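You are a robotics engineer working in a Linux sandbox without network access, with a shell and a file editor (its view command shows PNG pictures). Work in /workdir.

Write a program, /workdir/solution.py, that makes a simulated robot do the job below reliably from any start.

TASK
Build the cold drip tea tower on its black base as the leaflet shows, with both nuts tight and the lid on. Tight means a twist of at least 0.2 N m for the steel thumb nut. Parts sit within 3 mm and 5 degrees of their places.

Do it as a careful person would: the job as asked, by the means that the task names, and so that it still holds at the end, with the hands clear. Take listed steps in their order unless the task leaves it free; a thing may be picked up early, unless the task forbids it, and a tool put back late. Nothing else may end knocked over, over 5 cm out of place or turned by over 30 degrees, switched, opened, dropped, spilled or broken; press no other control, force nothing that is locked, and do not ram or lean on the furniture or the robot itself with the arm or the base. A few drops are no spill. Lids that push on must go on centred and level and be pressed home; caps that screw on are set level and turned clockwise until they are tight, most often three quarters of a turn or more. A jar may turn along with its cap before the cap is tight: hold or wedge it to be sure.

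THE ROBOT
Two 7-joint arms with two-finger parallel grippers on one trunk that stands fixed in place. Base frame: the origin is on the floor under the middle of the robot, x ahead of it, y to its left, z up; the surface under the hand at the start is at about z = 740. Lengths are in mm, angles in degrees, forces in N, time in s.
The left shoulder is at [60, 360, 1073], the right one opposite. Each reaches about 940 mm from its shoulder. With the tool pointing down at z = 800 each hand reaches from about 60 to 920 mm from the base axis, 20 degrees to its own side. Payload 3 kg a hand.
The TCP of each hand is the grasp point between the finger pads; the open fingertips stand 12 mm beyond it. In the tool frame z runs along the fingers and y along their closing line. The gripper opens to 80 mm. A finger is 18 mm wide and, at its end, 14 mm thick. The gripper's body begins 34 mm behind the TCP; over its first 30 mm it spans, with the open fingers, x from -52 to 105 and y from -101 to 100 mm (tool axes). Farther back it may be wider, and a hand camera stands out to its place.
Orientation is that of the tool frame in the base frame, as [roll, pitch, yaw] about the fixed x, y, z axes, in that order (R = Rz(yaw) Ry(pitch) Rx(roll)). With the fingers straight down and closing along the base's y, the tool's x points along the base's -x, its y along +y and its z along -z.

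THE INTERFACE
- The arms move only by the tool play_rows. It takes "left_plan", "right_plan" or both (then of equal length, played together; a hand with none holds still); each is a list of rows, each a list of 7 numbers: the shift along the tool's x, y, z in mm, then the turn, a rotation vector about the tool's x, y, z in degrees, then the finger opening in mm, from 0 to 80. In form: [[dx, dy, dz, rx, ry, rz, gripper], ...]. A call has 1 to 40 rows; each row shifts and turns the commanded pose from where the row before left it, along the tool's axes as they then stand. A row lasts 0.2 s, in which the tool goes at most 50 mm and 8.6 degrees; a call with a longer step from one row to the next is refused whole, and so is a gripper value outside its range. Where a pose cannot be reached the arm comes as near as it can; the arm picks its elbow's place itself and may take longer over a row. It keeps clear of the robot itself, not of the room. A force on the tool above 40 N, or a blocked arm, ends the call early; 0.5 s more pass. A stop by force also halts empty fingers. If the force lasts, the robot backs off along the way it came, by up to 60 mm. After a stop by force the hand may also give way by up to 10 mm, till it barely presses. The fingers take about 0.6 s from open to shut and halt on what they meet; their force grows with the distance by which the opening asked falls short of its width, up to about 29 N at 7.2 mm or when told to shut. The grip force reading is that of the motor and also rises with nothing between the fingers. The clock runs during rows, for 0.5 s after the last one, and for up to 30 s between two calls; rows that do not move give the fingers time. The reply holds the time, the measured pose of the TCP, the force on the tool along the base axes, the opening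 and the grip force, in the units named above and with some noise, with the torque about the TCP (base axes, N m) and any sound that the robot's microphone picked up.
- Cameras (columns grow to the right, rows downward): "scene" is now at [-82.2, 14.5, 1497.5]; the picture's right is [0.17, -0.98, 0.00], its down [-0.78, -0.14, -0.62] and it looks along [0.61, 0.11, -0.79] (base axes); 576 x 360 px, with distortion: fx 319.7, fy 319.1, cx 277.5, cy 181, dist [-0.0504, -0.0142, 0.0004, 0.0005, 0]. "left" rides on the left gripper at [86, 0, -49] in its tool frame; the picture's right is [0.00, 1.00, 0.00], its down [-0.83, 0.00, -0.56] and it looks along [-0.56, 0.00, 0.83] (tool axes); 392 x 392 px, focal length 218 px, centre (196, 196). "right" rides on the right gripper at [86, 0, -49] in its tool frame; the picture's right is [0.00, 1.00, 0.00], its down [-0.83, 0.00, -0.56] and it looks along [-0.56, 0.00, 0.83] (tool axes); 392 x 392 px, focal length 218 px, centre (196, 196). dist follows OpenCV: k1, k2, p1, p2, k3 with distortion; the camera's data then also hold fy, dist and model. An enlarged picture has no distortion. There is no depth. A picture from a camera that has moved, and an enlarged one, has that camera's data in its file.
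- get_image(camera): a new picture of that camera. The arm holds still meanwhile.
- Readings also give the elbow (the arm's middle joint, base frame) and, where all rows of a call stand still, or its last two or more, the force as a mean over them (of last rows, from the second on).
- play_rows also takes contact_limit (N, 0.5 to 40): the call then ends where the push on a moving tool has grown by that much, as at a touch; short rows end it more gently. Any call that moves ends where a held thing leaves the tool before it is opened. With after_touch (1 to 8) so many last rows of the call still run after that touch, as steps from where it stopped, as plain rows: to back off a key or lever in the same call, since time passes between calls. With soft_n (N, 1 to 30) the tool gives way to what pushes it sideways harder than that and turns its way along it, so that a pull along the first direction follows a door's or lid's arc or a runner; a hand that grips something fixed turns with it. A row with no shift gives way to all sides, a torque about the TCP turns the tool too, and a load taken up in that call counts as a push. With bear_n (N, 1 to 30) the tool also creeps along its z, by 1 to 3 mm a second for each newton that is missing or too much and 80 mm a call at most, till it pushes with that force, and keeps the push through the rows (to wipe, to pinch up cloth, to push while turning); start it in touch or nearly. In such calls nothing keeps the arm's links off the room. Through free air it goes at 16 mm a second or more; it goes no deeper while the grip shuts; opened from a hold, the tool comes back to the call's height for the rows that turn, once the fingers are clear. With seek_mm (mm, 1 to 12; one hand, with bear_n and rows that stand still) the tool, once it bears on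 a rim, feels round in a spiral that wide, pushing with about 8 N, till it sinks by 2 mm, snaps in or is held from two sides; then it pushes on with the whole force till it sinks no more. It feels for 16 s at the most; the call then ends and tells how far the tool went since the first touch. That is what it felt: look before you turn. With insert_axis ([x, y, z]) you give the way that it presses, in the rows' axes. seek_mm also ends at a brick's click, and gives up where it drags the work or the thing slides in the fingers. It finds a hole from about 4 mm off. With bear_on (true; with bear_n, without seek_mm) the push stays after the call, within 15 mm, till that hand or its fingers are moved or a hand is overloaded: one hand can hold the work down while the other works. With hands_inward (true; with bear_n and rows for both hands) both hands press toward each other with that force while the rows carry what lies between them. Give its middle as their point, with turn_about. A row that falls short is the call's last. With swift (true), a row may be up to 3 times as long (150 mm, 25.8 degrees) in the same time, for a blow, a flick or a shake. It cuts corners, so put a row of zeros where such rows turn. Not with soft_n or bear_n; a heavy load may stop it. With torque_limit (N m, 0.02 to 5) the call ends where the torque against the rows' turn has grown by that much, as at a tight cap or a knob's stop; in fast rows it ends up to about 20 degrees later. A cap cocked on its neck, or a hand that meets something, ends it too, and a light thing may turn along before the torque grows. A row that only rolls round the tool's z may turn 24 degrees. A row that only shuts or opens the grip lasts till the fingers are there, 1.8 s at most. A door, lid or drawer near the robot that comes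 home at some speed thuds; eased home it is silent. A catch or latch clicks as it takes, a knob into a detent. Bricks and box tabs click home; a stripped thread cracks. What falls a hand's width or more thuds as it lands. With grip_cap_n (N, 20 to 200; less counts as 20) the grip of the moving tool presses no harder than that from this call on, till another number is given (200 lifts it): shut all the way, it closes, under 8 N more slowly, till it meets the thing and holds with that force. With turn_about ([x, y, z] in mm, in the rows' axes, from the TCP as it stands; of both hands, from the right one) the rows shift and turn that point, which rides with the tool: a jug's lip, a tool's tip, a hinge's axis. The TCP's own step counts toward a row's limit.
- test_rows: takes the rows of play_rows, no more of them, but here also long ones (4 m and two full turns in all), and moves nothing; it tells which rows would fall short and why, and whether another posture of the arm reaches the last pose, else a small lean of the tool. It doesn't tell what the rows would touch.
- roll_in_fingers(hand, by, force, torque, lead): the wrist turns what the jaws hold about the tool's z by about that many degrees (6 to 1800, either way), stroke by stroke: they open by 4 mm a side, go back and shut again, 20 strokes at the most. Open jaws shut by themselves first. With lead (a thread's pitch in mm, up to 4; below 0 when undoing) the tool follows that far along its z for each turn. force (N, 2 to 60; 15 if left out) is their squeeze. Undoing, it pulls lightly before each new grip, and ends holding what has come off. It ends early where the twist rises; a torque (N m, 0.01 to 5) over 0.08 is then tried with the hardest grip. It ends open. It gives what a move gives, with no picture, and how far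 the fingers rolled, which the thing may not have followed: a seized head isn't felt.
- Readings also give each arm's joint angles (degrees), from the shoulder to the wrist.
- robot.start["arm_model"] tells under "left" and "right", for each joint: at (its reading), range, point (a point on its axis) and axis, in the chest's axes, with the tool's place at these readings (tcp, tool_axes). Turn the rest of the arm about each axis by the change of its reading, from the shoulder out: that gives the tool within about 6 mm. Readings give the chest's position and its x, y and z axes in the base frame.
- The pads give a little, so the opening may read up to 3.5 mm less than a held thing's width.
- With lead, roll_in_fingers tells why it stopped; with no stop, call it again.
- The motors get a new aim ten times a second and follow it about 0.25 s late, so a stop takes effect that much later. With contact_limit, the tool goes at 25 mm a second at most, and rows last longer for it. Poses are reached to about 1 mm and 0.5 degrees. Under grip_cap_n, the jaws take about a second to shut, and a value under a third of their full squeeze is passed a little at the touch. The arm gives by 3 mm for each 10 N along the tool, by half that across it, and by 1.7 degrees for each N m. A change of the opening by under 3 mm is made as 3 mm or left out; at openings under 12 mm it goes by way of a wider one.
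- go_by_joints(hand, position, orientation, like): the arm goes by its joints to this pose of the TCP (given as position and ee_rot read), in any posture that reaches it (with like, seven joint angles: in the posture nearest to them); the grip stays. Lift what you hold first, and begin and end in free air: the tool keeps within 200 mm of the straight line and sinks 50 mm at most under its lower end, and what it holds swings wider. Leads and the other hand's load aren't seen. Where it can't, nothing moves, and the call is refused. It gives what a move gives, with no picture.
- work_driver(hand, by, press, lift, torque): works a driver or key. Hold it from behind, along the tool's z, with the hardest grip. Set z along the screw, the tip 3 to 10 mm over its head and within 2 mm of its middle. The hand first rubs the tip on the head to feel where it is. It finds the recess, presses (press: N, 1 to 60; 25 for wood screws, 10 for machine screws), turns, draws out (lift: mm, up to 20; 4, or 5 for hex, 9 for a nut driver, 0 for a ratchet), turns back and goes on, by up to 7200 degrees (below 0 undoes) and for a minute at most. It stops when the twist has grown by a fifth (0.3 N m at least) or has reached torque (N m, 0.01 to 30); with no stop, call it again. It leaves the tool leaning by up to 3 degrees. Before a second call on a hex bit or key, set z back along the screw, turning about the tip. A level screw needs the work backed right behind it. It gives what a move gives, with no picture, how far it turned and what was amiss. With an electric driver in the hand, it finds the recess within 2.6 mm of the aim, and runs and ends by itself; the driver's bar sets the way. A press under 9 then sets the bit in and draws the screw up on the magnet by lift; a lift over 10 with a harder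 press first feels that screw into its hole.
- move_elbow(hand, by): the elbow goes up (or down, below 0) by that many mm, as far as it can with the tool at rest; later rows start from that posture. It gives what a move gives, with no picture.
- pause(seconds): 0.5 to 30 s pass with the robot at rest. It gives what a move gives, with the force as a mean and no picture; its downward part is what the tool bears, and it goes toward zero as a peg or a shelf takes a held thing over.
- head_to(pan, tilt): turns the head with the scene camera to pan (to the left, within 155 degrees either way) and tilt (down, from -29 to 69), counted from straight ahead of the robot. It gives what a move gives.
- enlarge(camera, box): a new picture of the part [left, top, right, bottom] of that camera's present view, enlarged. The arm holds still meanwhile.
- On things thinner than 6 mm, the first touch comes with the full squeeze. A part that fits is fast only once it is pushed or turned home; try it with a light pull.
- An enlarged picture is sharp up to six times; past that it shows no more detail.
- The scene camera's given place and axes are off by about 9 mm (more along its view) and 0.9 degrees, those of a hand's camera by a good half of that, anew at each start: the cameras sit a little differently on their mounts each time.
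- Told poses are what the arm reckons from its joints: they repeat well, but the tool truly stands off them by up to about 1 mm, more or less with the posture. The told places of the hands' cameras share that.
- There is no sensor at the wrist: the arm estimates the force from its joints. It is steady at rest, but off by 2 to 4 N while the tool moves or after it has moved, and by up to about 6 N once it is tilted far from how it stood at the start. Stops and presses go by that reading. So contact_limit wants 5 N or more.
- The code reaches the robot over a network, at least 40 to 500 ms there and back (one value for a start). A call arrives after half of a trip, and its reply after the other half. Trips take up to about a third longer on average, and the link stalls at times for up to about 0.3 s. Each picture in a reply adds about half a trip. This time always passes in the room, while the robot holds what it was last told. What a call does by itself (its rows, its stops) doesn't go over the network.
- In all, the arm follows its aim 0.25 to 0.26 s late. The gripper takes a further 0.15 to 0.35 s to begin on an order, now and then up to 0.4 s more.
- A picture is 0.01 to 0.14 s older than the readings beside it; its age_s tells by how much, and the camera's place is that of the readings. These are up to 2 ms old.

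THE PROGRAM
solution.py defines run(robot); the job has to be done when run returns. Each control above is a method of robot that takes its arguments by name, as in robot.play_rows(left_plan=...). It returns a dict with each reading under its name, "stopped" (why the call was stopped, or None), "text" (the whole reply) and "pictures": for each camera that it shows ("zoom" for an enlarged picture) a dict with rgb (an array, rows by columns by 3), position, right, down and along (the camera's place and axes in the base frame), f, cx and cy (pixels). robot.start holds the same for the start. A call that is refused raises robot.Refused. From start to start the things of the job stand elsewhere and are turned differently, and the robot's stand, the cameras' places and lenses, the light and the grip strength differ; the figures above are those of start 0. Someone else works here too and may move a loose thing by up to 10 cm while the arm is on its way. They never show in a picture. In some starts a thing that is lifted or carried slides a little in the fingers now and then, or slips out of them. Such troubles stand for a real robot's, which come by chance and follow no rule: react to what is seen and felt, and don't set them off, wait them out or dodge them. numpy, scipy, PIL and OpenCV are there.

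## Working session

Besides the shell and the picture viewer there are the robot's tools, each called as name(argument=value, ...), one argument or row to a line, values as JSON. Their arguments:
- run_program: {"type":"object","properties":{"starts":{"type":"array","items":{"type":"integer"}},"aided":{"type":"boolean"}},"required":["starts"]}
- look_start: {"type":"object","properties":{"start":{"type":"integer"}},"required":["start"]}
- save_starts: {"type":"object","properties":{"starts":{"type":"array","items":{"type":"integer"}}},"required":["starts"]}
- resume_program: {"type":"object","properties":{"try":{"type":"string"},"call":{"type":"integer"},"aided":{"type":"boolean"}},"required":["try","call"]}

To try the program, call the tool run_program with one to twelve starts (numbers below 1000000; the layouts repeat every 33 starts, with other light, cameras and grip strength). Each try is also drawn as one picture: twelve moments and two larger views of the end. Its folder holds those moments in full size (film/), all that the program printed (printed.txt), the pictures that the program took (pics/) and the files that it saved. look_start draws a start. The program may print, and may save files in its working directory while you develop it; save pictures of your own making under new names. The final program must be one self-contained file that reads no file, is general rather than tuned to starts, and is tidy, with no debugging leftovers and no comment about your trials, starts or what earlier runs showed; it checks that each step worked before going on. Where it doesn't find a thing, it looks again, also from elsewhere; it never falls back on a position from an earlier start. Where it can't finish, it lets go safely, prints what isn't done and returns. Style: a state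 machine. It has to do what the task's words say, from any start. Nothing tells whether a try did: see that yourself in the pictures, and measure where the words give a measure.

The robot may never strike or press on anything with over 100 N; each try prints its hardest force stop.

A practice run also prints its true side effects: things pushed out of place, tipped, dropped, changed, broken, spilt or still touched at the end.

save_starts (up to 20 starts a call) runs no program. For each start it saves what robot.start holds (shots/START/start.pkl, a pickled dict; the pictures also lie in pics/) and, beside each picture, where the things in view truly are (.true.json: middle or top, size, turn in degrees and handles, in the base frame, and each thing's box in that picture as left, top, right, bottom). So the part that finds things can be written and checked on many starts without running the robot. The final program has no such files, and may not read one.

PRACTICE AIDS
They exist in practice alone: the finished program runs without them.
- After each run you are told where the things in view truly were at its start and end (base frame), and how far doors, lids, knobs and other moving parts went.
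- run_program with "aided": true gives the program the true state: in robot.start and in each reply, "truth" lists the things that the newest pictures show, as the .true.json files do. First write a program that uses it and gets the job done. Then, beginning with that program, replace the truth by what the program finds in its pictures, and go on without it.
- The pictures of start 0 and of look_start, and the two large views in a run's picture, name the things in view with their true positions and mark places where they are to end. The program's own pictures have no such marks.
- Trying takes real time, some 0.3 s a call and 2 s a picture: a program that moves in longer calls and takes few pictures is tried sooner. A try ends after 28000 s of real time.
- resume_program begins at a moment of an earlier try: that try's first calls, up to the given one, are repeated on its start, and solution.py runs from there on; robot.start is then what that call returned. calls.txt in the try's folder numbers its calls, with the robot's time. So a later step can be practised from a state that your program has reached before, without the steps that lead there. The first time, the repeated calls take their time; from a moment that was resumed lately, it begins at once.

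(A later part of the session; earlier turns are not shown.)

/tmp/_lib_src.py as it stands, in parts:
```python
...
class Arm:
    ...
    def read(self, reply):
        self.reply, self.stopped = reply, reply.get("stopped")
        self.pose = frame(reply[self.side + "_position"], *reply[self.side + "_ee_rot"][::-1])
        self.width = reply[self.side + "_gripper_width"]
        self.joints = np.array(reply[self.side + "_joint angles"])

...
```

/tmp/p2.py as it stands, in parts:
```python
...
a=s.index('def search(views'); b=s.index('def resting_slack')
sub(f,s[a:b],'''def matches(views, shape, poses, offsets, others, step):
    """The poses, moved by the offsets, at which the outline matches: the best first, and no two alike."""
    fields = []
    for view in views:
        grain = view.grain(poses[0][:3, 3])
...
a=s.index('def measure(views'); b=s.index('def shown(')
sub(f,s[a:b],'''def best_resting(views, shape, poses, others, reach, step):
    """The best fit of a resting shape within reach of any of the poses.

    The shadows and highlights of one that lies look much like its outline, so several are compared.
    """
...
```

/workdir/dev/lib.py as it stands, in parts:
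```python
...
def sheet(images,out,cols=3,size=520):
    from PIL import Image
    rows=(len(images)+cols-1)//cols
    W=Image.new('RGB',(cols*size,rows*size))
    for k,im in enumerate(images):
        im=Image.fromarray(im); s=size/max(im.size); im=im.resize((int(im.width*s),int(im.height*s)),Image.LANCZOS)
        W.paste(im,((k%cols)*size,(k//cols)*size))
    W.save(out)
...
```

```bash
cd /workdir && python3 - <<'E'
exec(open('/workdir/dev/lib.py').read())
from PIL import Image
fs=['o010_confirm_dark_shelf','o016_confirm_dark_shelf','o017_held_dark_shelf','o018_confirm_flask','o027_held_dark_shelf','o046_confirm_dark_shelf']
sheet([np.array(Image.open(f'runs/046_start138/{f}.jpg')) for f in fs],'v/a.png',3,600)
E
grep -v -E "go_by_joints|route|stroke .* 0$" runs/046_start138/log.txt | awk '/c432\]/{f=1} f' | grep -v -E "rows[12] |steer|accept confirm (lid|blue|first|second|sieve)" | cut -c1-200 | grep -E "STATE|held|stroke|accept|choose|lower|rows[0-9]{2} r" | head -90
```

```text
[1109.4 c432] STATE lift flask cpu 553 pics 112
[1111.8 c433] STATE rake flask cpu 553 pics 112
[1111.8 c433]   stroke right excess 91 way 90 push 133 merit 74 start [ 895.16 -189.1   761.47] tilt 30
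[1119.5 c437]   held dark shelf q 0.52 foot [-60.45  -0.13  57.89] moved [-4.46 -0.13  5.39] turn [0.07 1.58 0.07] 
[1121.1 c438]   accept confirm flask True q [0.55] col 0.85 [958.52 -39.23 738.17] yaw -0.00 lean 0.01 moved [ 2.05  4.14 -0.32] 
[1121.1 c438] STATE set_down flask cpu 556 pics 113
[1121.1 c439]   held dark shelf q 0.52 foot [-59.8   -0.17  57.36] moved [ 0.65 -0.04 -0.52] turn [-0.05 -0.04  0.08] 
[1131.5 c444]   held dark shelf q 0.52 foot [-59.9   -0.24  57.53] moved [-0.1  -0.07  0.17] turn [ 0.15  0.06 -0.08] 
[1141.8 c447]     rows32 r [484.9, -280.5, 757.6] [179.9, 30.3, -119.7] F [1.4, 0.3, 3.0] M [-0.26, 0.32, 0.19] w 57.8 j [10, 24, 0, 142, 105, 24, -152]  
[1141.8 c447]   lower free 
[1147.0 c450] STATE choose flask cpu 558 pics 115
[1147.0 c450] STATE scout flask cpu 560 pics 115
[1180.7 c468]   accept inspect flask True q [0.69 0.68 0.49 0.34] col 0.40 [956.4  -43.49 738.33] yaw -0.00 lean 0.01 moved [-2.12 -4.26  0.16] 
[1180.7 c468]   stroke right excess 91 way 90 push 133 merit 74 start [ 894.89 -189.4   761.  ] tilt 30
[1180.7 c468]   choose dark shelf left RELAY w 12 tilt 0 gap 40 ease 36 [ 544.53 -221.9   754.5 ] part lean 0
[1180.7 c468] STATE choose flask cpu 572 pics 117
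[1180.7 c468]   stroke right excess 91 way 90 push 133 merit 74 start [ 894.89 -189.4   761.  ] tilt 30
[1180.7 c468]   choose dark shelf left RELAY w 12 tilt 0 gap 40 ease 36 [ 544.53 -221.9   754.5 ] part lean 0
[1180.7 c468] STATE approach flask cpu 582 pics 117
[1221.6 c479]   accept inspect dark shelf True q [0.9  0.88] col 0.91 [ 524.42 -212.66  740.13] yaw 59.40 lean 0.00 moved [-0.58 -2.66  0.13] 
[1221.6 c480] STATE grasp flask cpu 583 pics 119
[1227.6 c482]   lower free 
[1227.6 c483]   accept inspect dark shelf True q [0.93 0.93] col 0.70 [ 524.83 -212.55  740.04] yaw 59.43 lean 0.02 moved [ 0.41  0.12 -0.09] 
[1231.9 c484]   lower free 
[1235.0 c487] STATE lift flask cpu 584 pics 121
[1237.4 c488] STATE set_down flask cpu 584 pics 121
[1237.4 c489]   held dark shelf q 0.97 foot [ -0.17 -24.06  13.87] moved [ 0.05 -1.19 -0.13] turn [-0.13 -0.15 -0.03] 
[1237.4 c489]   stroke right excess 91 way 90 push 133 merit 74 start [ 894.89 -189.4   761.  ] tilt 30
[1250.3 c493]   held dark shelf q 0.94 foot [ -0.17 -24.11  13.96] moved [-0.01 -0.05  0.09] turn [-0.14  0.04  0.07] 
[1258.1 c495]   lower free 
[1263.2 c498] STATE choose flask cpu 593 pics 123
[1263.2 c498]   stroke right excess 91 way 90 push 133 merit 74 start [ 894.89 -189.4   761.  ] tilt 30
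[1263.2 c498]   choose dark shelf right direct w 58 tilt 30 gap 6 ease 23 [ 589.95 -172.5   757.39] part lean 0
[1263.2 c498] STATE approach flask cpu 600 pics 123
[1292.4 c510]   accept inspect dark shelf True q [1.   0.99] col 0.91 [ 524.91 -209.63  739.97] yaw -149.68 lean 0.03 moved [-0.09  0.37 -0.03] 
[1292.4 c511] STATE grasp flask cpu 601 pics 125
[1298.3 c513]     rows14 r [589.6, -171.9, 792.3] [179.8, 30.1, 30.3] F [-0.8, 0.1, -0.7] M [-0.01, -0.05, 0.03] w 79.7 j [19, 42, 2, 97, -7, 71, -185]  
[1298.3 c513]   lower free 
[1298.3 c514]   accept inspect dark shelf True q [0.97 0.97] col 0.85 [ 524.66 -209.96  740.08] yaw -149.66 lean 0.06 moved [-0.25 -0.33  0.1 ] 
[1302.6 c515]     rows14 r [589.0, -172.0, 757.5] [179.8, 30.1, 30.3] F [-0.2, -1.8, -0.3] M [0.16, -0.07, 0.0] w 79.7 j [19, 46, 3, 96, -7, 68, -185]  
[1302.6 c515]   lower free 
[1302.6 c516]   accept confirm dark shelf True q [0.47] col 0.68 [ 529.95 -209.24  740.4 ] yaw -148.50 lean 0.07 moved [5.29 0.72 0.32] 
[1308.1 c520] STATE lift flask cpu 602 pics 127
[1310.4 c521] STATE rake flask cpu 602 pics 127
[1310.4 c521]   stroke right excess 91 way 90 push 133 merit 74 start [ 894.81 -189.48  761.74] tilt 30
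[1318.1 c525]   held dark shelf q 0.51 foot [-61.06   0.06  59.  ] moved [-4.88  0.06  6.08] turn [ 0.02  1.8  -0.08] 
[1319.8 c526]   accept confirm flask True q [0.54] col 0.84 [958.8  -39.33 738.18] yaw -0.00 lean 0.01 moved [ 2.4   4.16 -0.15] 
[1319.8 c526] STATE set_down flask cpu 605 pics 128
[1319.8 c527]   held dark shelf q 0.52 foot [-60.22  -0.03  58.14] moved [ 0.84 -0.09 -0.85] turn [ 0.11 -0.1  -0.01] 
[1330.0 c532]   held dark shelf q 0.52 foot [-60.44  -0.01  58.45] moved [-0.22  0.02  0.31] turn [ 0.17  0.06 -0.16] 
[1340.3 c535]     rows32 r [485.6, -281.6, 757.8] [179.8, 30.3, -118.8] F [1.6, 0.8, 1.9] M [-0.24, 0.3, 0.07] w 57.8 j [8, 24, 2, 142, 103, 23, -152]  
[1340.3 c535]   lower free 
[1345.2 c538] STATE choose flask cpu 607 pics 130
[1345.2 c538] STATE scout flask cpu 609 pics 130
[1378.0 c556]   accept inspect flask True q [0.69 0.68 0.52 0.33] col 0.41 [956.27 -43.43 738.28] yaw -0.00 lean 0.01 moved [-2.53 -4.1   0.1 ] 
[1378.0 c556]   stroke right excess 91 way 90 push 133 merit 74 start [ 894.78 -189.35  761.  ] tilt 30
[1378.0 c556]   choose dark shelf left RELAY w 12 tilt 0 gap 46 ease 36 [ 546.11 -218.79  754.5 ] part lean 0
[1378.0 c556] STATE choose flask cpu 621 pics 132
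[1378.0 c556]   stroke right excess 91 way 90 push 133 merit 74 start [ 894.78 -189.35  761.  ] tilt 30
[1378.0 c556]   choose dark shelf left RELAY w 12 tilt 0 gap 46 ease 36 [ 546.11 -218.79  754.5 ] part lean 0
[1378.0 c556] STATE approach flask cpu 630 pics 132
[1418.0 c567]   accept inspect dark shelf True q [0.93 0.86] col 0.91 [ 525.43 -212.67  740.51] yaw 60.16 lean 0.00 moved [ 0.43 -2.67  0.51] 
[1418.0 c568] STATE grasp flask cpu 631 pics 134
[1424.0 c570]   lower free 
[1424.0 c571]   accept inspect dark shelf True q [0.9 0.9] col 0.71 [ 525.01 -212.69  740.18] yaw 60.11 lean 0.01 moved [-0.41 -0.02 -0.33] 
[1428.4 c572]   lower free 
[1431.3 c575] STATE lift flask cpu 632 pics 136
[1433.5 c576] STATE set_down flask cpu 632 pics 136
[1433.5 c577]   held dark shelf q 0.95 foot [ -0.14 -24.05  14.38] moved [-0.01 -1.19  0.33] turn [-0.26 -0.11 -0.  ] 
[1433.5 c577]   stroke right excess 91 way 90 push 133 merit 74 start [ 894.78 -189.35  761.  ] tilt 30
[1446.4 c581]   held dark shelf q 0.96 foot [ -0.16 -24.07  14.45] moved [-0.02 -0.02  0.07] turn [-0.04 -0.    0.02] 
[1454.6 c583]   lower free 
[1459.5 c586] STATE choose flask cpu 640 pics 138
[1459.5 c586]   stroke right excess 91 way 90 push 133 merit 74 start [ 894.78 -189.35  761.  ] tilt 30
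[1459.5 c586]   choose dark shelf right direct w 58 tilt 30 gap 6 ease 23 [ 589.95 -172.5   757.39] part lean 0
[1459.5 c586] STATE approach flask cpu 648 pics 138
[1489.0 c598]   accept inspect dark shelf True q [0.97 0.97] col 0.91 [ 525.25 -209.91  739.78] yaw -150.20 lean 0.01 moved [ 0.25  0.09 -0.22] 
[1489.0 c599] STATE grasp flask cpu 649 pics 140
[1495.2 c601]     rows14 r [590.0, -172.4, 793.1] [179.9, 30.0, 29.9] F [0.6, -0.4, 1.0] M [0.15, -0.03, 0.03] w 79.7 j [19, 42, 3, 97, -7, 71, -185]  
[1495.2 c601]   lower free 
[1495.2 c602]   accept inspect dark shelf True q [0.96 0.96] col 0.85 [ 524.71 -210.34  739.95] yaw -150.21 lean 0.05 moved [-0.54 -0.44  0.17] 
[1500.6 c604]     rows14 r [589.7, -173.2, 758.1] [179.9, 30.0, 29.9] F [-0.5, 0.2, -0.3] M [0.01, 0.0, 0.09] w 79.7 j [18, 46, 3, 96, -7, 68, -185]  
[1500.6 c604]   lower free 
[1500.6 c605]   accept confirm dark shelf True q [0.53] col 0.66 [ 529.81 -209.16  740.39] yaw -152.01 lean 0.07 moved [5.1  1.18 0.44] 
[1505.3 c608] STATE lift flask cpu 650 pics 142
[1507.6 c609] STATE rake flask cpu 650 pics 142
[1507.6 c609]   stroke right excess 91 way 90 push 133 merit 74 start [ 894.85 -189.28  761.81] tilt 30
[1515.0 c613]   held dark shelf q 0.51 foot [-60.15   0.08  60.66] moved [-4.18  0.08  7.79] turn [ 0.07  2.84 -0.16] 
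[1516.6 c614]   accept confirm flask True q [0.55] col 0.84 [958.71 -38.73 738.09] yaw -0.00 lean 0.01 moved [ 2.44  4.7  -0.2 ] 
[1516.6 c614]   stroke right excess 94 way 30 push 138 merit 5 start [ 902.58 -195.14  762.35] tilt 33
```

View /workdir/v/a.png

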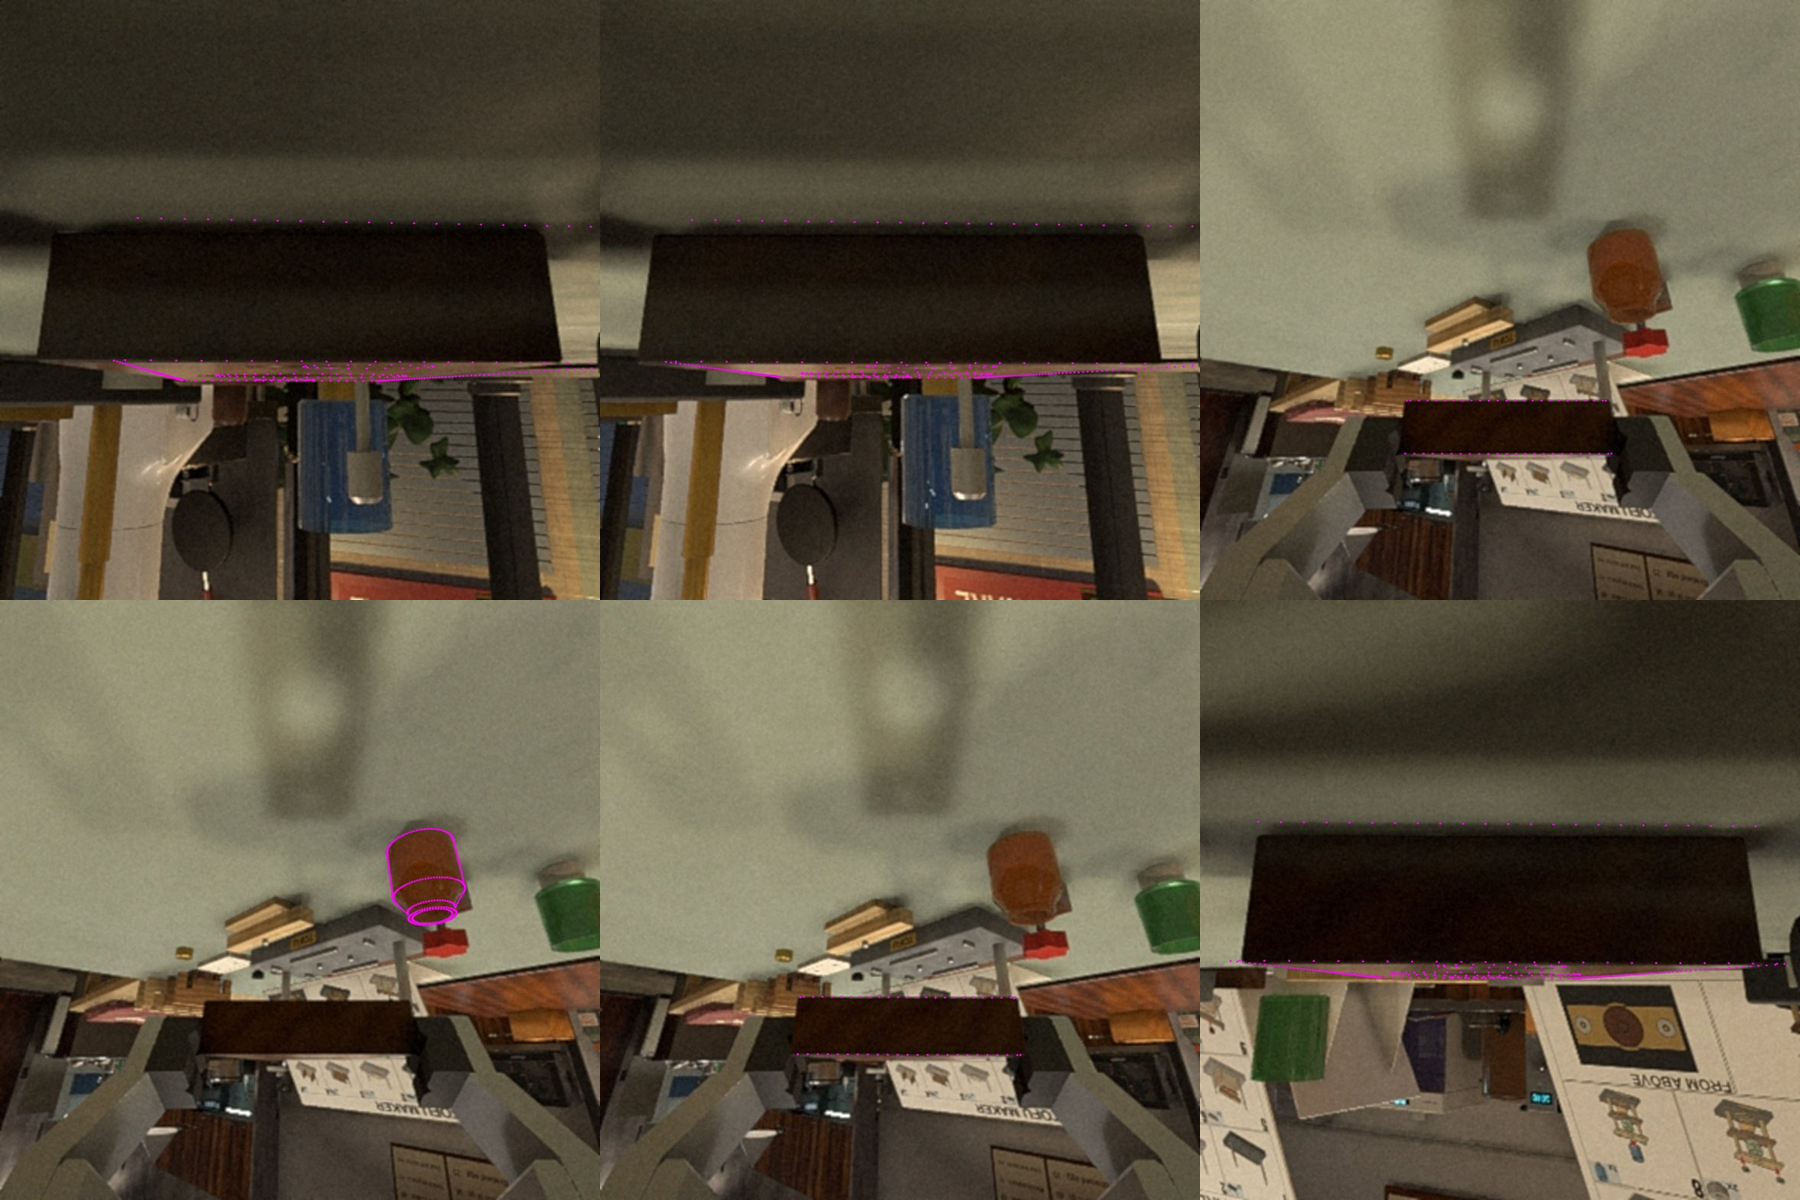

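```bash
cd /workdir && ls && wc -l src/*.py && ls finals && ls runs | tail -20
```

```text
build.py
dev
finals
pics
runs
shots
solution.py
src
src_v1
start0
truth_all.txt
v
   125 src/a_geometry.py
   355 src/b_shapes.py
   503 src/c_vision.py
   341 src/d_arm.py
   233 src/e_scene.py
   347 src/f_planner.py
   567 src/g_task.py
  2471 total
src_v2
src_v3
src_v4
src_v4a
v1.py
v2.py
v3.py
v4.py
040_start149
040_start150
040_start151
041_start144
042_start152
042_start153
042_start154
042_start155
042_start156
042_start157
042_start158
042_start159
042_start160
042_start161
042_start162
042_start163
043_start98
044_start157
045_start138
046_start138
```

```bash
cd /workdir && cat src/g_task.py
```

```text
# ---------------------------------------------------------------------------------------------
# The job
# ---------------------------------------------------------------------------------------------

class State(enum.Enum):
    """Each value is the name of the Builder's method for that state."""
    PARK = "park"
    FIND_BASE = "find_base"
    CALIBRATE = "calibrate"
    SURVEY = "survey"
    CHOOSE = "choose"
    APPROACH = "approach"
    GRASP = "grasp"
    LOOK_AROUND = "look_around"
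    LIFT = "lift"
    SET_DOWN = "set_down"
    SCOUT = "scout"
    RAKE = "rake"
    CARRY = "carry"
    ALIGN = "align"
    INSERT = "insert"
    DRAW_OUT = "draw_out"
    TIGHTEN = "tighten"
    SETTLE = "settle"
    RELEASE = "release"
    CHECK = "check"
    RECOVER = "recover"
    ABANDON = "abandon"
    FINISH = "finish"
    DONE = "done"


OVER_PARTS, OVER_ALL = TABLE + 100, TABLE + 285
GAP = 7.0                   # between a part and its support, for the last look
SLIDE = 4.0                 # how far the part may slide in the fingers after that look
NUT_TORQUE, NUT_PITCH = 0.35, 1.25
WELL_PLACED, PLACED = 1.8, 3.0
MOST_TROUBLES, MOST_PICKS, MOST_REGRIPS, MOST_STROKES = 9, 24, 2, 8     # for each part
MOST_ENDINGS = 4
# Where a part is aimed, try after try, beside the measured middle of its seat.
NUDGES = ((0, 0), (0, 0), (0.9, 0), (-0.5, 0.8), (-0.5, -0.8), (-1.7, 0), (0.9, 1.5), (0.9, -1.5))
QUARTERS = [(x, y, x + 220, y + 220) for x in (0, 172) for y in (0, 172)]
# Where a hand looks at the table from: x, y outwards on its own side, z, yaw inwards, tilt.
VIEWPOINTS = ((470, 220, 1230, 0, -15), (680, 150, 1120, 0, -15), (380, 330, 1120, 60, -5),
              (640, 300, 1120, 110, -5), (420, 60, 1130, -50, -10))


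class Builder:
    """The state machine: each state is a method that returns the next state."""

    def __init__(self, robot):
        self.robot, self.scene = robot, Scene()
        self.arms = [Arm(robot, "left"), Arm(robot, "right")]
        self.planner = Planner(self.scene, self.arms)
        self.steps = list(STEPS)    # those still to do
        self.errand = None          # the step of a part that is moved out of the way, or borrowed for raking
        self.count = Counter()      # of the troubles and tries with the present part
        self.arm = self.pick = None
        self.direct = False         # whether the pick takes the part straight to its use
        self.match = 1.0            # how well the held part's outline matched at the last look
        self.tight = False          # whether the present part, if a nut, has reached its torque

    def run(self):
        state = State.PARK
        while state is not State.DONE:
            try:
                state = getattr(self, state.value)()
            except (Trouble, self.robot.Refused, ArithmeticError, np.linalg.LinAlgError) as trouble:
                print(f"{state.value}, {self.step.part if self.steps else 'at the end'}: {trouble}")
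                state = self.after_trouble(state)
        left = ", ".join(step.part for step in self.steps)
        print(f"Not done; these are not in the tower: {left}." if left else "The tower is built.")

    def after_trouble(self, state):
        if state in (State.ABANDON, State.FINISH):
            self.count["endings"] += 1
            return State.FINISH if self.count["endings"] < MOST_ENDINGS else State.DONE
        self.count["troubles"] += 1
        if self.count["troubles"] > MOST_TROUBLES:
            return State.ABANDON
        if state in (State.APPROACH, State.GRASP, State.LOOK_AROUND):
            self.planner.failed.append(self.pick)
        return state if state in (State.PARK, State.FIND_BASE, State.CALIBRATE) else State.RECOVER

    @property
    def step(self):
        return self.errand or self.steps[0]

    @property
    def onward(self):
        """The state in which the held part goes on."""
        if not self.direct:
            return State.SET_DOWN
        return State.RAKE if self.errand else State.CARRY

    @property
    def is_nut(self):
        return kind(self.step.part) == "nut"

    @property
    def is_shelf(self):
        return kind(self.step.part) == "shelf"

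    # ----- moving and looking

    def other(self, arm):
        return self.arms[arm is self.arms[0]]

    def floor(self):
        return OVER_PARTS if "leaflet" in self.scene.places else OVER_ALL

    def stow(self, arm):
        if apart(arm.pose, arm.home)[0] > 10:
            other = self.other(arm)
            cloud = np.vstack([cloud_of(self.scene.bodies()), other.chain.cloud(other.joints)])
            arm.travel(arm.home, cloud, self.floor())

    def travel(self, arm, goal):
        self.stow(self.other(arm))
        arm.travel(goal, self.planner.cloud(arm), self.floor())

    def back_off(self, arm):
        """Takes the hand and its load up, as far as the arm can, till they are clear of what is near."""
        near = "base" in self.scene.places and self.scene.over_base(arm.pose[:3, 3], 20)
        way = (self.scene.tower_top() + 23 if near else OVER_PARTS) - lowest(arm.pose, arm.corners())
        if arm.pose[2, 3] < OVER_ALL + 60:
            arm.glide(backed(arm.aim, max(way, 25.0)), 15.0)

    def measure_load(self, view):
        """Finds out how the part sits in the fingers, and tells whether it is seen there."""
        fit = measure_held(view, self.arm.load)
        self.match = fit.quality
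        if fit.quality < 0.6:
            self.arm.refresh()
        if fit.quality > 0.4:
            self.arm.load = Body(self.arm.load.shape, fit.pose)
        return fit.quality > 0.4

    def load_in(self, view):
        """Measures the held part, and returns it where the picture shows it."""
        if not self.measure_load(view):
            raise Trouble("the part is not seen in the fingers")
        return Body(self.arm.load.shape, view.tool @ self.arm.load.pose)

    def locate_base(self, view, held=()):
        if not self.scene.locate("base", [view], held):
            raise Trouble("the base is not where it was")

    def over_seat(self, height):
        """The tool pose that holds the part's foot at this height over its support's."""
        shape, pose = self.arm.held
        return shape.aligned(self.scene.seat(self.step, height), pose) @ inverse(self.arm.load.pose)

    def height_of(self, z):
        return z - self.scene.places[self.step.support][2, 3]

    def foot_height(self):
        return self.height_of(self.arm.held.pose[2, 3])

    def rest_height(self):
        """The lowest height to which the fingers can take the part's foot."""
        fingertips = self.height_of(lowest(self.arm.pose, finger_shape(0).corners))
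        return max(self.step.seat, self.foot_height() - fingertips + self.step.rim + 1.2)

    # ----- getting ready

    def park(self):
        for arm in self.arms:
            arm.rise(max(0.0, OVER_ALL + 40 - arm.pose[2, 3]))
        for arm in self.arms:
            self.stow(arm)
        return State.FIND_BASE

    def find_base(self):
        camera = Camera()
        for pan, tilt in ((0, 50), (20, 45), (-20, 55)):
            self.robot.head_to(pan=pan, tilt=tilt)
            view = View(self.robot.get_image(camera="scene")["pictures"]["scene"], camera)
            for fit in Chart([view], [], cell=4.0).candidates(SHAPES["base"], 1):
                if fit.quality > SEEN:
                    self.scene.places["base"] = fit.pose
                    return State.CALIBRATE
        raise Trouble("the base is not seen")

    def calibrate(self):
        """Each hand's camera finds its own mount from pictures of the base."""
        for arm in self.arms:
            sightings, base, arm.camera.mount = [], self.scene.places["base"], np.eye(4)
            for pose in self.planner.views_of_base(arm):
                self.travel(arm, pose)
                if not sightings:
                    chart = Chart([arm.look()], [], base[:2, 3] - 280, base[:2, 3] + 280)
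                    fits = chart.candidates(SHAPES["base"], 1)
                    base = fits[0].pose if fits and fits[0].quality > SEEN else base
                view = arm.look(arm.frame_around(apply(base, ROUGH_BASE.corners * 1.15)))
                fit, sighting = sight_base(view, base, 25.0)
                if fit.quality > 0.6:
                    sightings.append(sighting)
                    base, miss = calibrate(arm.camera, sightings, base)
                    self.scene.places["base"] = base
            if len(sightings) < 4 or miss > 1.0 + 0.2 * self.count["troubles"]:
                raise Trouble(f"the {arm.side} camera's pictures of the base do not agree")
        return State.SURVEY

    def survey(self):
        """Looks over the table, from one place after another, till every thing is found."""
        scene, part, views = self.scene, self.step.part, []
        for index, (x, y, z, yaw, tilt) in enumerate(VIEWPOINTS):
            for arm in self.arms[::-1]:
                self.travel(arm, tool_pose((x, y * arm.outwards, z), -yaw * arm.outwards, tilt))
                views += [arm.look(box) for box in QUARTERS]
            views = [view for view in views if not view.camera.dazzled] or views
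            # Fallen parts are harder to make out, so they are judged from more sides.
            if index >= scene.disturbed and scene.find_all(self.step, views):
                break
        for name in ("leaflet", part):
            if name not in scene.places:
                scene.mistakes.clear()
                raise Trouble(f"the {name} is not seen")
        return State.CHOOSE

    # ----- taking a part

    def choose(self):
        scene, planner = self.scene, self.planner
        if self.errand and self.errand.rakes not in scene.places:
            self.errand = None
        if self.step.part not in scene.places:
            return State.SURVEY
        self.count["picks"] += 1
        if self.count["picks"] > MOST_PICKS:
            return State.ABANDON
        pick, direct = planner.choose(self.step)
        if not pick and not self.errand:
            self.errand, pick = self.neighbour_to_move()
        if pick:
            self.arm, self.pick, self.direct = pick.arm, pick, direct
            return State.APPROACH
        if planner.excess(scene.middle(self.step.part)) > 10 and self.spare_shelves() and not self.errand:
            return State.SCOUT
        if not planner.failed:      # what was found there may be some other thing
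            scene.mistakes.append(scene.middle(self.step.part))
        planner.failed.clear()
        raise Trouble("neither hand can get at the part")

    def neighbour_to_move(self):
        """The step of a later part that crowds the next one and can be taken away, and the pick for that."""
        scene = self.scene
        for step in (step for step in self.steps[1:] if {step.part, step.support} <= set(scene.places)):
            if overlap(scene.body(step.part), [scene.body(self.step.part)]) > -70:
                if pick := self.planner.choose(step)[0]:
                    return step, pick
        return None, None

    def approach(self):
        """Comes over the part and looks whether it and its neighbours are as they were."""
        arm, scene = self.arm, self.scene
        planned = dict(scene.places)
        arm.set_fingers(self.pick.grip.opening)
        self.travel(arm, backed(self.pick.pose, self.pick.lift))
        if not self.sight_part(scene.disturbed):
            return State.LOOK_AROUND
        scene.review([arm.look()])
        return State.GRASP if self.follow_part(planned) else State.CHOOSE

    def sight_part(self, may_have_fallen):
        """Measures the part from close by, and tells whether it is there."""
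        name, scene = self.step.part, self.scene
        in_doubt = may_have_fallen and not scene.in_seat(self.step, scene.places[name])
        views = [self.arm.look_at(scene.body(name), room=1.6 if in_doubt else 1.1)]
        if not shown(views, scene.body(name), scene.bodies(name), 0.25):
            return True
        return scene.inspect(name, views) if in_doubt else scene.confirm(name, views)

    def follow_part(self, planned):
        """Moves the pick along with the part, and tells whether things are still much as planned."""
        before, now = planned[self.step.part], self.scene.places[self.step.part]
        turns = self.is_shelf or posture(now) == 1 or posture(now) != posture(before)
        change = now @ inverse(before) if turns else frame((now - before)[:3, 3])
        self.pick = self.pick._replace(pose=change @ self.pick.pose)
        moved = max(apart(pose, self.scene.places[name])[0] for name, pose in planned.items())
        return max(moved, apart(change, np.eye(4))[1]) < 8

    def grasp(self):
        """Goes down to the part, with a look at it half way and one at the end, and shuts the fingers."""
        name, arm, scene = self.step.part, self.arm, self.scene
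        arm.go(backed(self.pick.pose, self.pick.lift))
        up = way_out(self.pick.pose)
        for way, pace in ((35.0, 5.0), (0.0, 2.5)):
            if arm.lower([((arm.pose - self.pick.pose)[:3, 3] @ up - way, pace)], up=up):
                raise Trouble("the hand met something on its way to the part")
            planned = dict(scene.places)
            there = self.sight_part(scene.disturbed and way > 0)
            if not (there and self.follow_part(planned)):
                arm.go(backed(arm.aim, self.pick.lift - way), 25.0)
                return State.CHOOSE if there else State.LOOK_AROUND
            arm.steer(backed(self.pick.pose, way), tolerance=0.7, tries=2)
        # The fingers will centre the part between them, and leave it as it is in the other two ways.
        pose = SHAPES[name].aligned(scene.places[name], self.pick.pose)
        planned, found = inverse(self.pick.pose) @ pose, inverse(arm.pose) @ pose
        load = Body(SHAPES[name], shifted(planned, (found - planned)[:3, 3] * [1, 0, 1]))
        if not arm.take(load, self.pick.grip):
            raise Trouble("the fingers did not shut on the part")
        del scene.places[name]
        scene.mistakes.clear()
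        self.count["nudges"] = self.count["setbacks"] = 0
        return State.LIFT

    def look_around(self):
        """The part is not under the hand; it may have been moved."""
        name, scene = self.step.part, self.scene
        scene.mistakes.append(scene.middle(name))
        del scene.places[name]
        if not scene.find(name, [self.arm.look()], scene.mistakes[-1], scene.disturbed):
            raise Trouble("the part is not where it was")
        return State.CHOOSE

    def lift(self):
        """Lifts the part; one that has been taken again in its seat stays in there."""
        step, arm = self.step, self.arm
        if self.direct and self.scene.in_seat(step, arm.held.pose):
            if self.is_nut:
                return State.TIGHTEN
            arm.rise(2.0)
            self.load_in(arm.look_at(arm.held))
            return State.INSERT
        arm.go(backed(arm.aim, self.pick.lift), 25.0)
        return self.onward

    def set_down(self):
        """Puts the part on a free spot from which it can be taken anew."""
        step, arm, opening = self.step, self.arm, self.pick.grip.opening
        self.measure_load(arm.look_at(arm.held))
        rest = self.planner.relay(step, self.pick, arm.load, self.planner.seaters(step))
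        if rest is None:
            raise Trouble("there is no free spot for the part")
        letting_go = rest.tool @ arm.load.pose
        self.travel(arm, backed(rest.tool, rest.lift))
        view = arm.look()
        doubt = 5 if self.measure_load(view) else 25
        self.scene.review([view], [arm.held])
        if overlap(Body(arm.load.shape, rest.pose), self.scene.bodies()) > -12:
            raise Trouble("the spot for the part is no longer free")
        goal, fingers = letting_go @ inverse(arm.load.pose), finger_shape(round(opening)).corners
        goal = shifted(goal, max(0.0, TABLE + 1.5 - lowest(goal, fingers)) * UP)
        arm.go(backed(goal, rest.lift))
        spare = min(4.0, lowest(goal, fingers) - TABLE - 1.5)
        arm.lower([(rest.lift - 1 - doubt, 5.0), (1 + doubt + spare, 0.8)], up=way_out(goal))
        if arm.pose[2, 3] > goal[2, 3] + doubt:
            raise Trouble("the part met something over the table")
        self.scene.places[step.part] = rest.pose
        arm.let_go(opening)
        arm.go(backed(arm.aim, rest.lift), 25.0)
        return State.CHOOSE

    # ----- raking in a part that is out of reach

    def spare_shelves(self):
        return [step for step in self.steps[1:]
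                if kind(step.part) == "shelf" and step.part in self.scene.places]

    def scout(self):
        """Looks at the far part and at what stands around it, and borrows a shelf to rake it in."""
        name, scene, views = self.step.part, self.scene, []
        spot = scene.middle(name) * [1, 1, 0]
        for arm in self.arms:
            outwards = unit(spot - arm.chain.shoulder * [1, 1, 0])
            self.travel(arm, tool_pose(arm.chain.shoulder + 820 * outwards, bearing(-outwards), -40))
            views.append(arm.look(arm.frame_around(disc(190, TABLE, 185) + spot)))
        if not scene.inspect(name, views):
            scene.mistakes.append(scene.middle(name))
            raise Trouble("the far thing is not the part")
        scene.find_clutter(views, spot)
        for shelf in self.spare_shelves():
            if self.planner.choose(shelf._replace(rakes=name))[0]:
                self.errand = shelf._replace(rakes=name)
                return State.CHOOSE
        raise Trouble("the part is out of reach")

    def rake(self):
        """Makes one stroke with the shelf, or has it put down if there is no more to gain."""
        step, arm, scene = self.step, self.arm, self.scene
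        self.count["strokes"] += 1
        stroke = self.planner.stroke(arm, step, arm.load.pose)
        if stroke.way and self.count["strokes"] <= MOST_STROKES:
            self.travel(arm, stroke.lookout)
            view = arm.look()
            self.measure_load(view)
            if not scene.locate(step.rakes, [view], [arm.held]):
                del scene.places[step.rakes]
                scene.disturbed = True
            elif (stroke := self.planner.stroke(arm, step, arm.load.pose)).way:
                self.sweep(stroke)
                return State.RAKE
        self.errand, self.direct = step._replace(rakes=None), False
        return State.SET_DOWN

    def sweep(self, stroke):
        name, arm, (_, start, push, way, _) = self.step.rakes, self.arm, stroke
        self.travel(arm, backed(start, RAKE_HOVER))
        if arm.lower([(RAKE_HOVER - 15, 5.0), (15, 1.5)]):
            raise Trouble("the shelf met something beside the part")
        arm.glide(shifted(start, way * push), 3.0, contact_limit=TOUCH)
        moved = max(0.0, (arm.pose - start)[:3, 3] @ push - RAKE_GAP)
        self.scene.places[name] = shifted(self.scene.places[name], moved * push)
        arm.go(start, 10.0)
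        arm.rise(RAKE_HOVER)

    # ----- putting it into the tower

    def carry(self):
        """Brings the part over the tower and measures both."""
        step, arm, seat = self.step, self.arm, self.scene.seat(self.step)
        seated, merit = self.planner.seating(arm, step, inverse(arm.load.pose), self.pick.grip.width + 6)
        if not np.isfinite(merit) or not workable(seated):
            return State.SET_DOWN
        over = shifted(seated, (self.scene.tower_top() + 25 - seat[2, 3]) * UP)
        if self.is_shelf:
            # It would hide the posts, so it is held aside: away from the hand, or towards the arm.
            side = (seat - seated)[:3, 3] + (arm.chain.shoulder - seat[:3, 3]) / 100
            over = shifted(over, 77 * np.sign(side @ seat[:3, 1]) * seat[:3, 1])
        self.travel(arm, over)
        view = arm.look()
        self.locate_base(view, [self.load_in(view)])
        askew = self.is_shelf and self.match < 0.7
        return State.SET_DOWN if askew and self.count["picks"] < MOST_PICKS / 4 else State.ALIGN

    def align(self):
        """Holds the part just over its seat, looks at both, and steers the one over the other."""
        step, arm, scene = self.step, self.arm, self.scene
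        if self.foot_height() > step.entry + GAP + 3:
            arm.go(self.over_seat(max(step.entry + GAP, self.height_of(scene.tower_top() + 12))), 15.0)
            if arm.lower([(self.foot_height() - step.entry - GAP, 4.0)]):
                raise Trouble("the part met something over its place")
        corners = arm.load.shape.corners
        around = [apply(arm.held.pose, corners * [1.3, 1.3, 0.8]),
                  apply(scene.seat(step, step.entry - 8), corners * [1.3, 1.3, 0])]
        view = arm.look(arm.frame_around(np.vstack(around)))
        held = [self.load_in(view)]
        if not self.is_shelf and not scene.adjust(step.support, [view], held):
            self.locate_base(arm.look(), held)
        goal = shifted(self.over_seat(step.entry + GAP - 3), (*NUDGES[self.count["nudges"]], 0))
        if apart(arm.pose, goal)[0] > 12:
            raise Trouble("the part and its seat are far apart")
        arm.steer(goal, arm.load.pose[:3, 3])
        return State.INSERT

    def insert(self):
        """Lowers the part into its seat, and tells from its height whether it has gone in."""
        step, arm, height = self.step, self.arm, self.foot_height()
        if self.is_nut:
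            arm.lower([(height - step.seat, 0.7)])
            if abs(self.foot_height() - step.entry) < 2.5:
                arm.feel_in()
            if self.foot_height() < step.entry - 2.5:
                return State.TIGHTEN
        else:
            inside, nearly = min(height, step.entry - 3), self.rest_height() + 2
            caught = arm.lower([(height - inside, 0.8), (inside - nearly, max(1.0, (inside - nearly) / 30))])
            home = self.rest_height() + SLIDE
            if caught and self.is_shelf and home < self.foot_height() < step.entry - 2:
                arm.feel_in()
            if self.foot_height() < home:
                return State.SETTLE
        return State.DRAW_OUT

    def draw_out(self):
        """Lifts a part that has caught for another try; it is levelled on the way, as it may have tipped."""
        step, arm = self.step, self.arm
        for _ in range(4):
            self.measure_load(arm.look_at(arm.held))
            if arm.glide(self.over_seat(step.entry + GAP), 4.0, contact_limit=2 * TOUCH):
                break
        self.count["nudges"] = (self.count["nudges"] + 1) % len(NUDGES)
        if not self.count["nudges"]:
            raise Trouble("the part does not go in")
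        return State.ALIGN

    def tighten(self):
        step, arm = self.step, self.arm
        self.scene.places[step.part] = self.scene.seat(step)
        deepest = arm.pose[2, 3] - (self.foot_height() - step.seat) - 2.5
        for _ in range(5):
            self.tight = arm.screw(NUT_TORQUE, NUT_PITCH)
            if arm.stopped or arm.pose[2, 3] < deepest:
                break
        return State.RELEASE

    def settle(self):
        """Uses the seat's play to bring the part nearer to the tower's middle, and presses it home."""
        step, arm, rest = self.step, self.arm, self.rest_height()
        inwards = self.scene.place(step) - self.scene.seat(step)[:3, 3]
        arm.steer(shifted(self.over_seat(rest + 2), inwards / 2), arm.load.pose[:3, 3], tries=3)
        arm.lower([(self.foot_height() - rest + step.press / 2 * (rest <= step.seat), 0.6)], step.press)
        if self.foot_height() > rest + SLIDE:
            raise Trouble("the part does not go home")
        return State.RELEASE

    def release(self):
        step, arm = self.step, self.arm
        self.scene.places[step.part] = self.scene.seat(step)
        arm.let_go(self.pick.grip.width + (16 if step.rim else 6))
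        arm.rise(max(45.0, self.scene.tower_top() + 35 - arm.pose[2, 3]), 15.0)
        if self.is_nut:
            arm.unwind()
        return State.CHECK

    def check(self):
        """Measures the part against the tower; one that sits badly or is not tight is taken again."""
        step, arm, scene = self.step, self.arm, self.scene
        self.locate_base(arm.look_at(*scene.tower()))
        if not scene.find_in_tower(step, [arm.look_at(scene.body(step.part))]):
            raise Trouble("the part is not seen in its place")
        pose = scene.places[step.part]
        allowed = WELL_PLACED if self.count["regrips"] < MOST_REGRIPS else PLACED
        off = (pose[:3, 3] - scene.place(step)) * (UP if self.is_nut else 1)    # a thread centres its nut
        if length(off) > allowed or lean(pose) > 3 or self.is_nut and not self.tight:
            self.count["regrips"] += 1
            return State.CHOOSE
        scene.built.append(step.part)
        del self.steps[0]
        self.count, self.tight, self.planner.failed = Counter(), False, []
        return State.CHOOSE if self.steps else State.FINISH

    # ----- after a trouble, and at the end

    def recover(self):
        """Backs off; a part that is still held is tried again, any other is looked for anew."""
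        step, arm, scene = self.step, self.arm, self.scene
        if arm is None:
            return State.SURVEY
        arm.refresh()
        if not arm.load:
            grip = self.pick.grip
            arm.set_fingers(max(arm.opening, grip.opening if self.is_shelf else grip.width + 6))
        for each in self.arms:
            self.back_off(each)
        if arm.load:
            self.count["setbacks"] += 1
            return self.onward if self.count["setbacks"] == 1 else State.SET_DOWN
        scene.disturbed = True
        scene.places.pop(step.part, None)
        if scene.over_base(arm.pose[:3, 3]) and not self.errand:
            if scene.find_in_tower(step, [arm.look_at(Body(SHAPES[step.part], scene.seat(step)))]):
                return State.CHECK
        return State.SURVEY

    def abandon(self):
        """Gives the job up; a part that is still held is put on the table."""
        if self.arm and self.arm.load:
            self.back_off(self.arm)
            self.set_down()
        return State.FINISH

    def finish(self):
        for arm in self.arms:
            if arm.load:
                arm.lower([(lowest(arm.pose, arm.corners()) - TABLE + 3, 3.0)])
                arm.let_go(arm.width + 10)
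            self.back_off(arm)
        for arm in self.arms:
            self.stow(arm)
        return State.DONE


def run(robot):
    Builder(robot).run()
```

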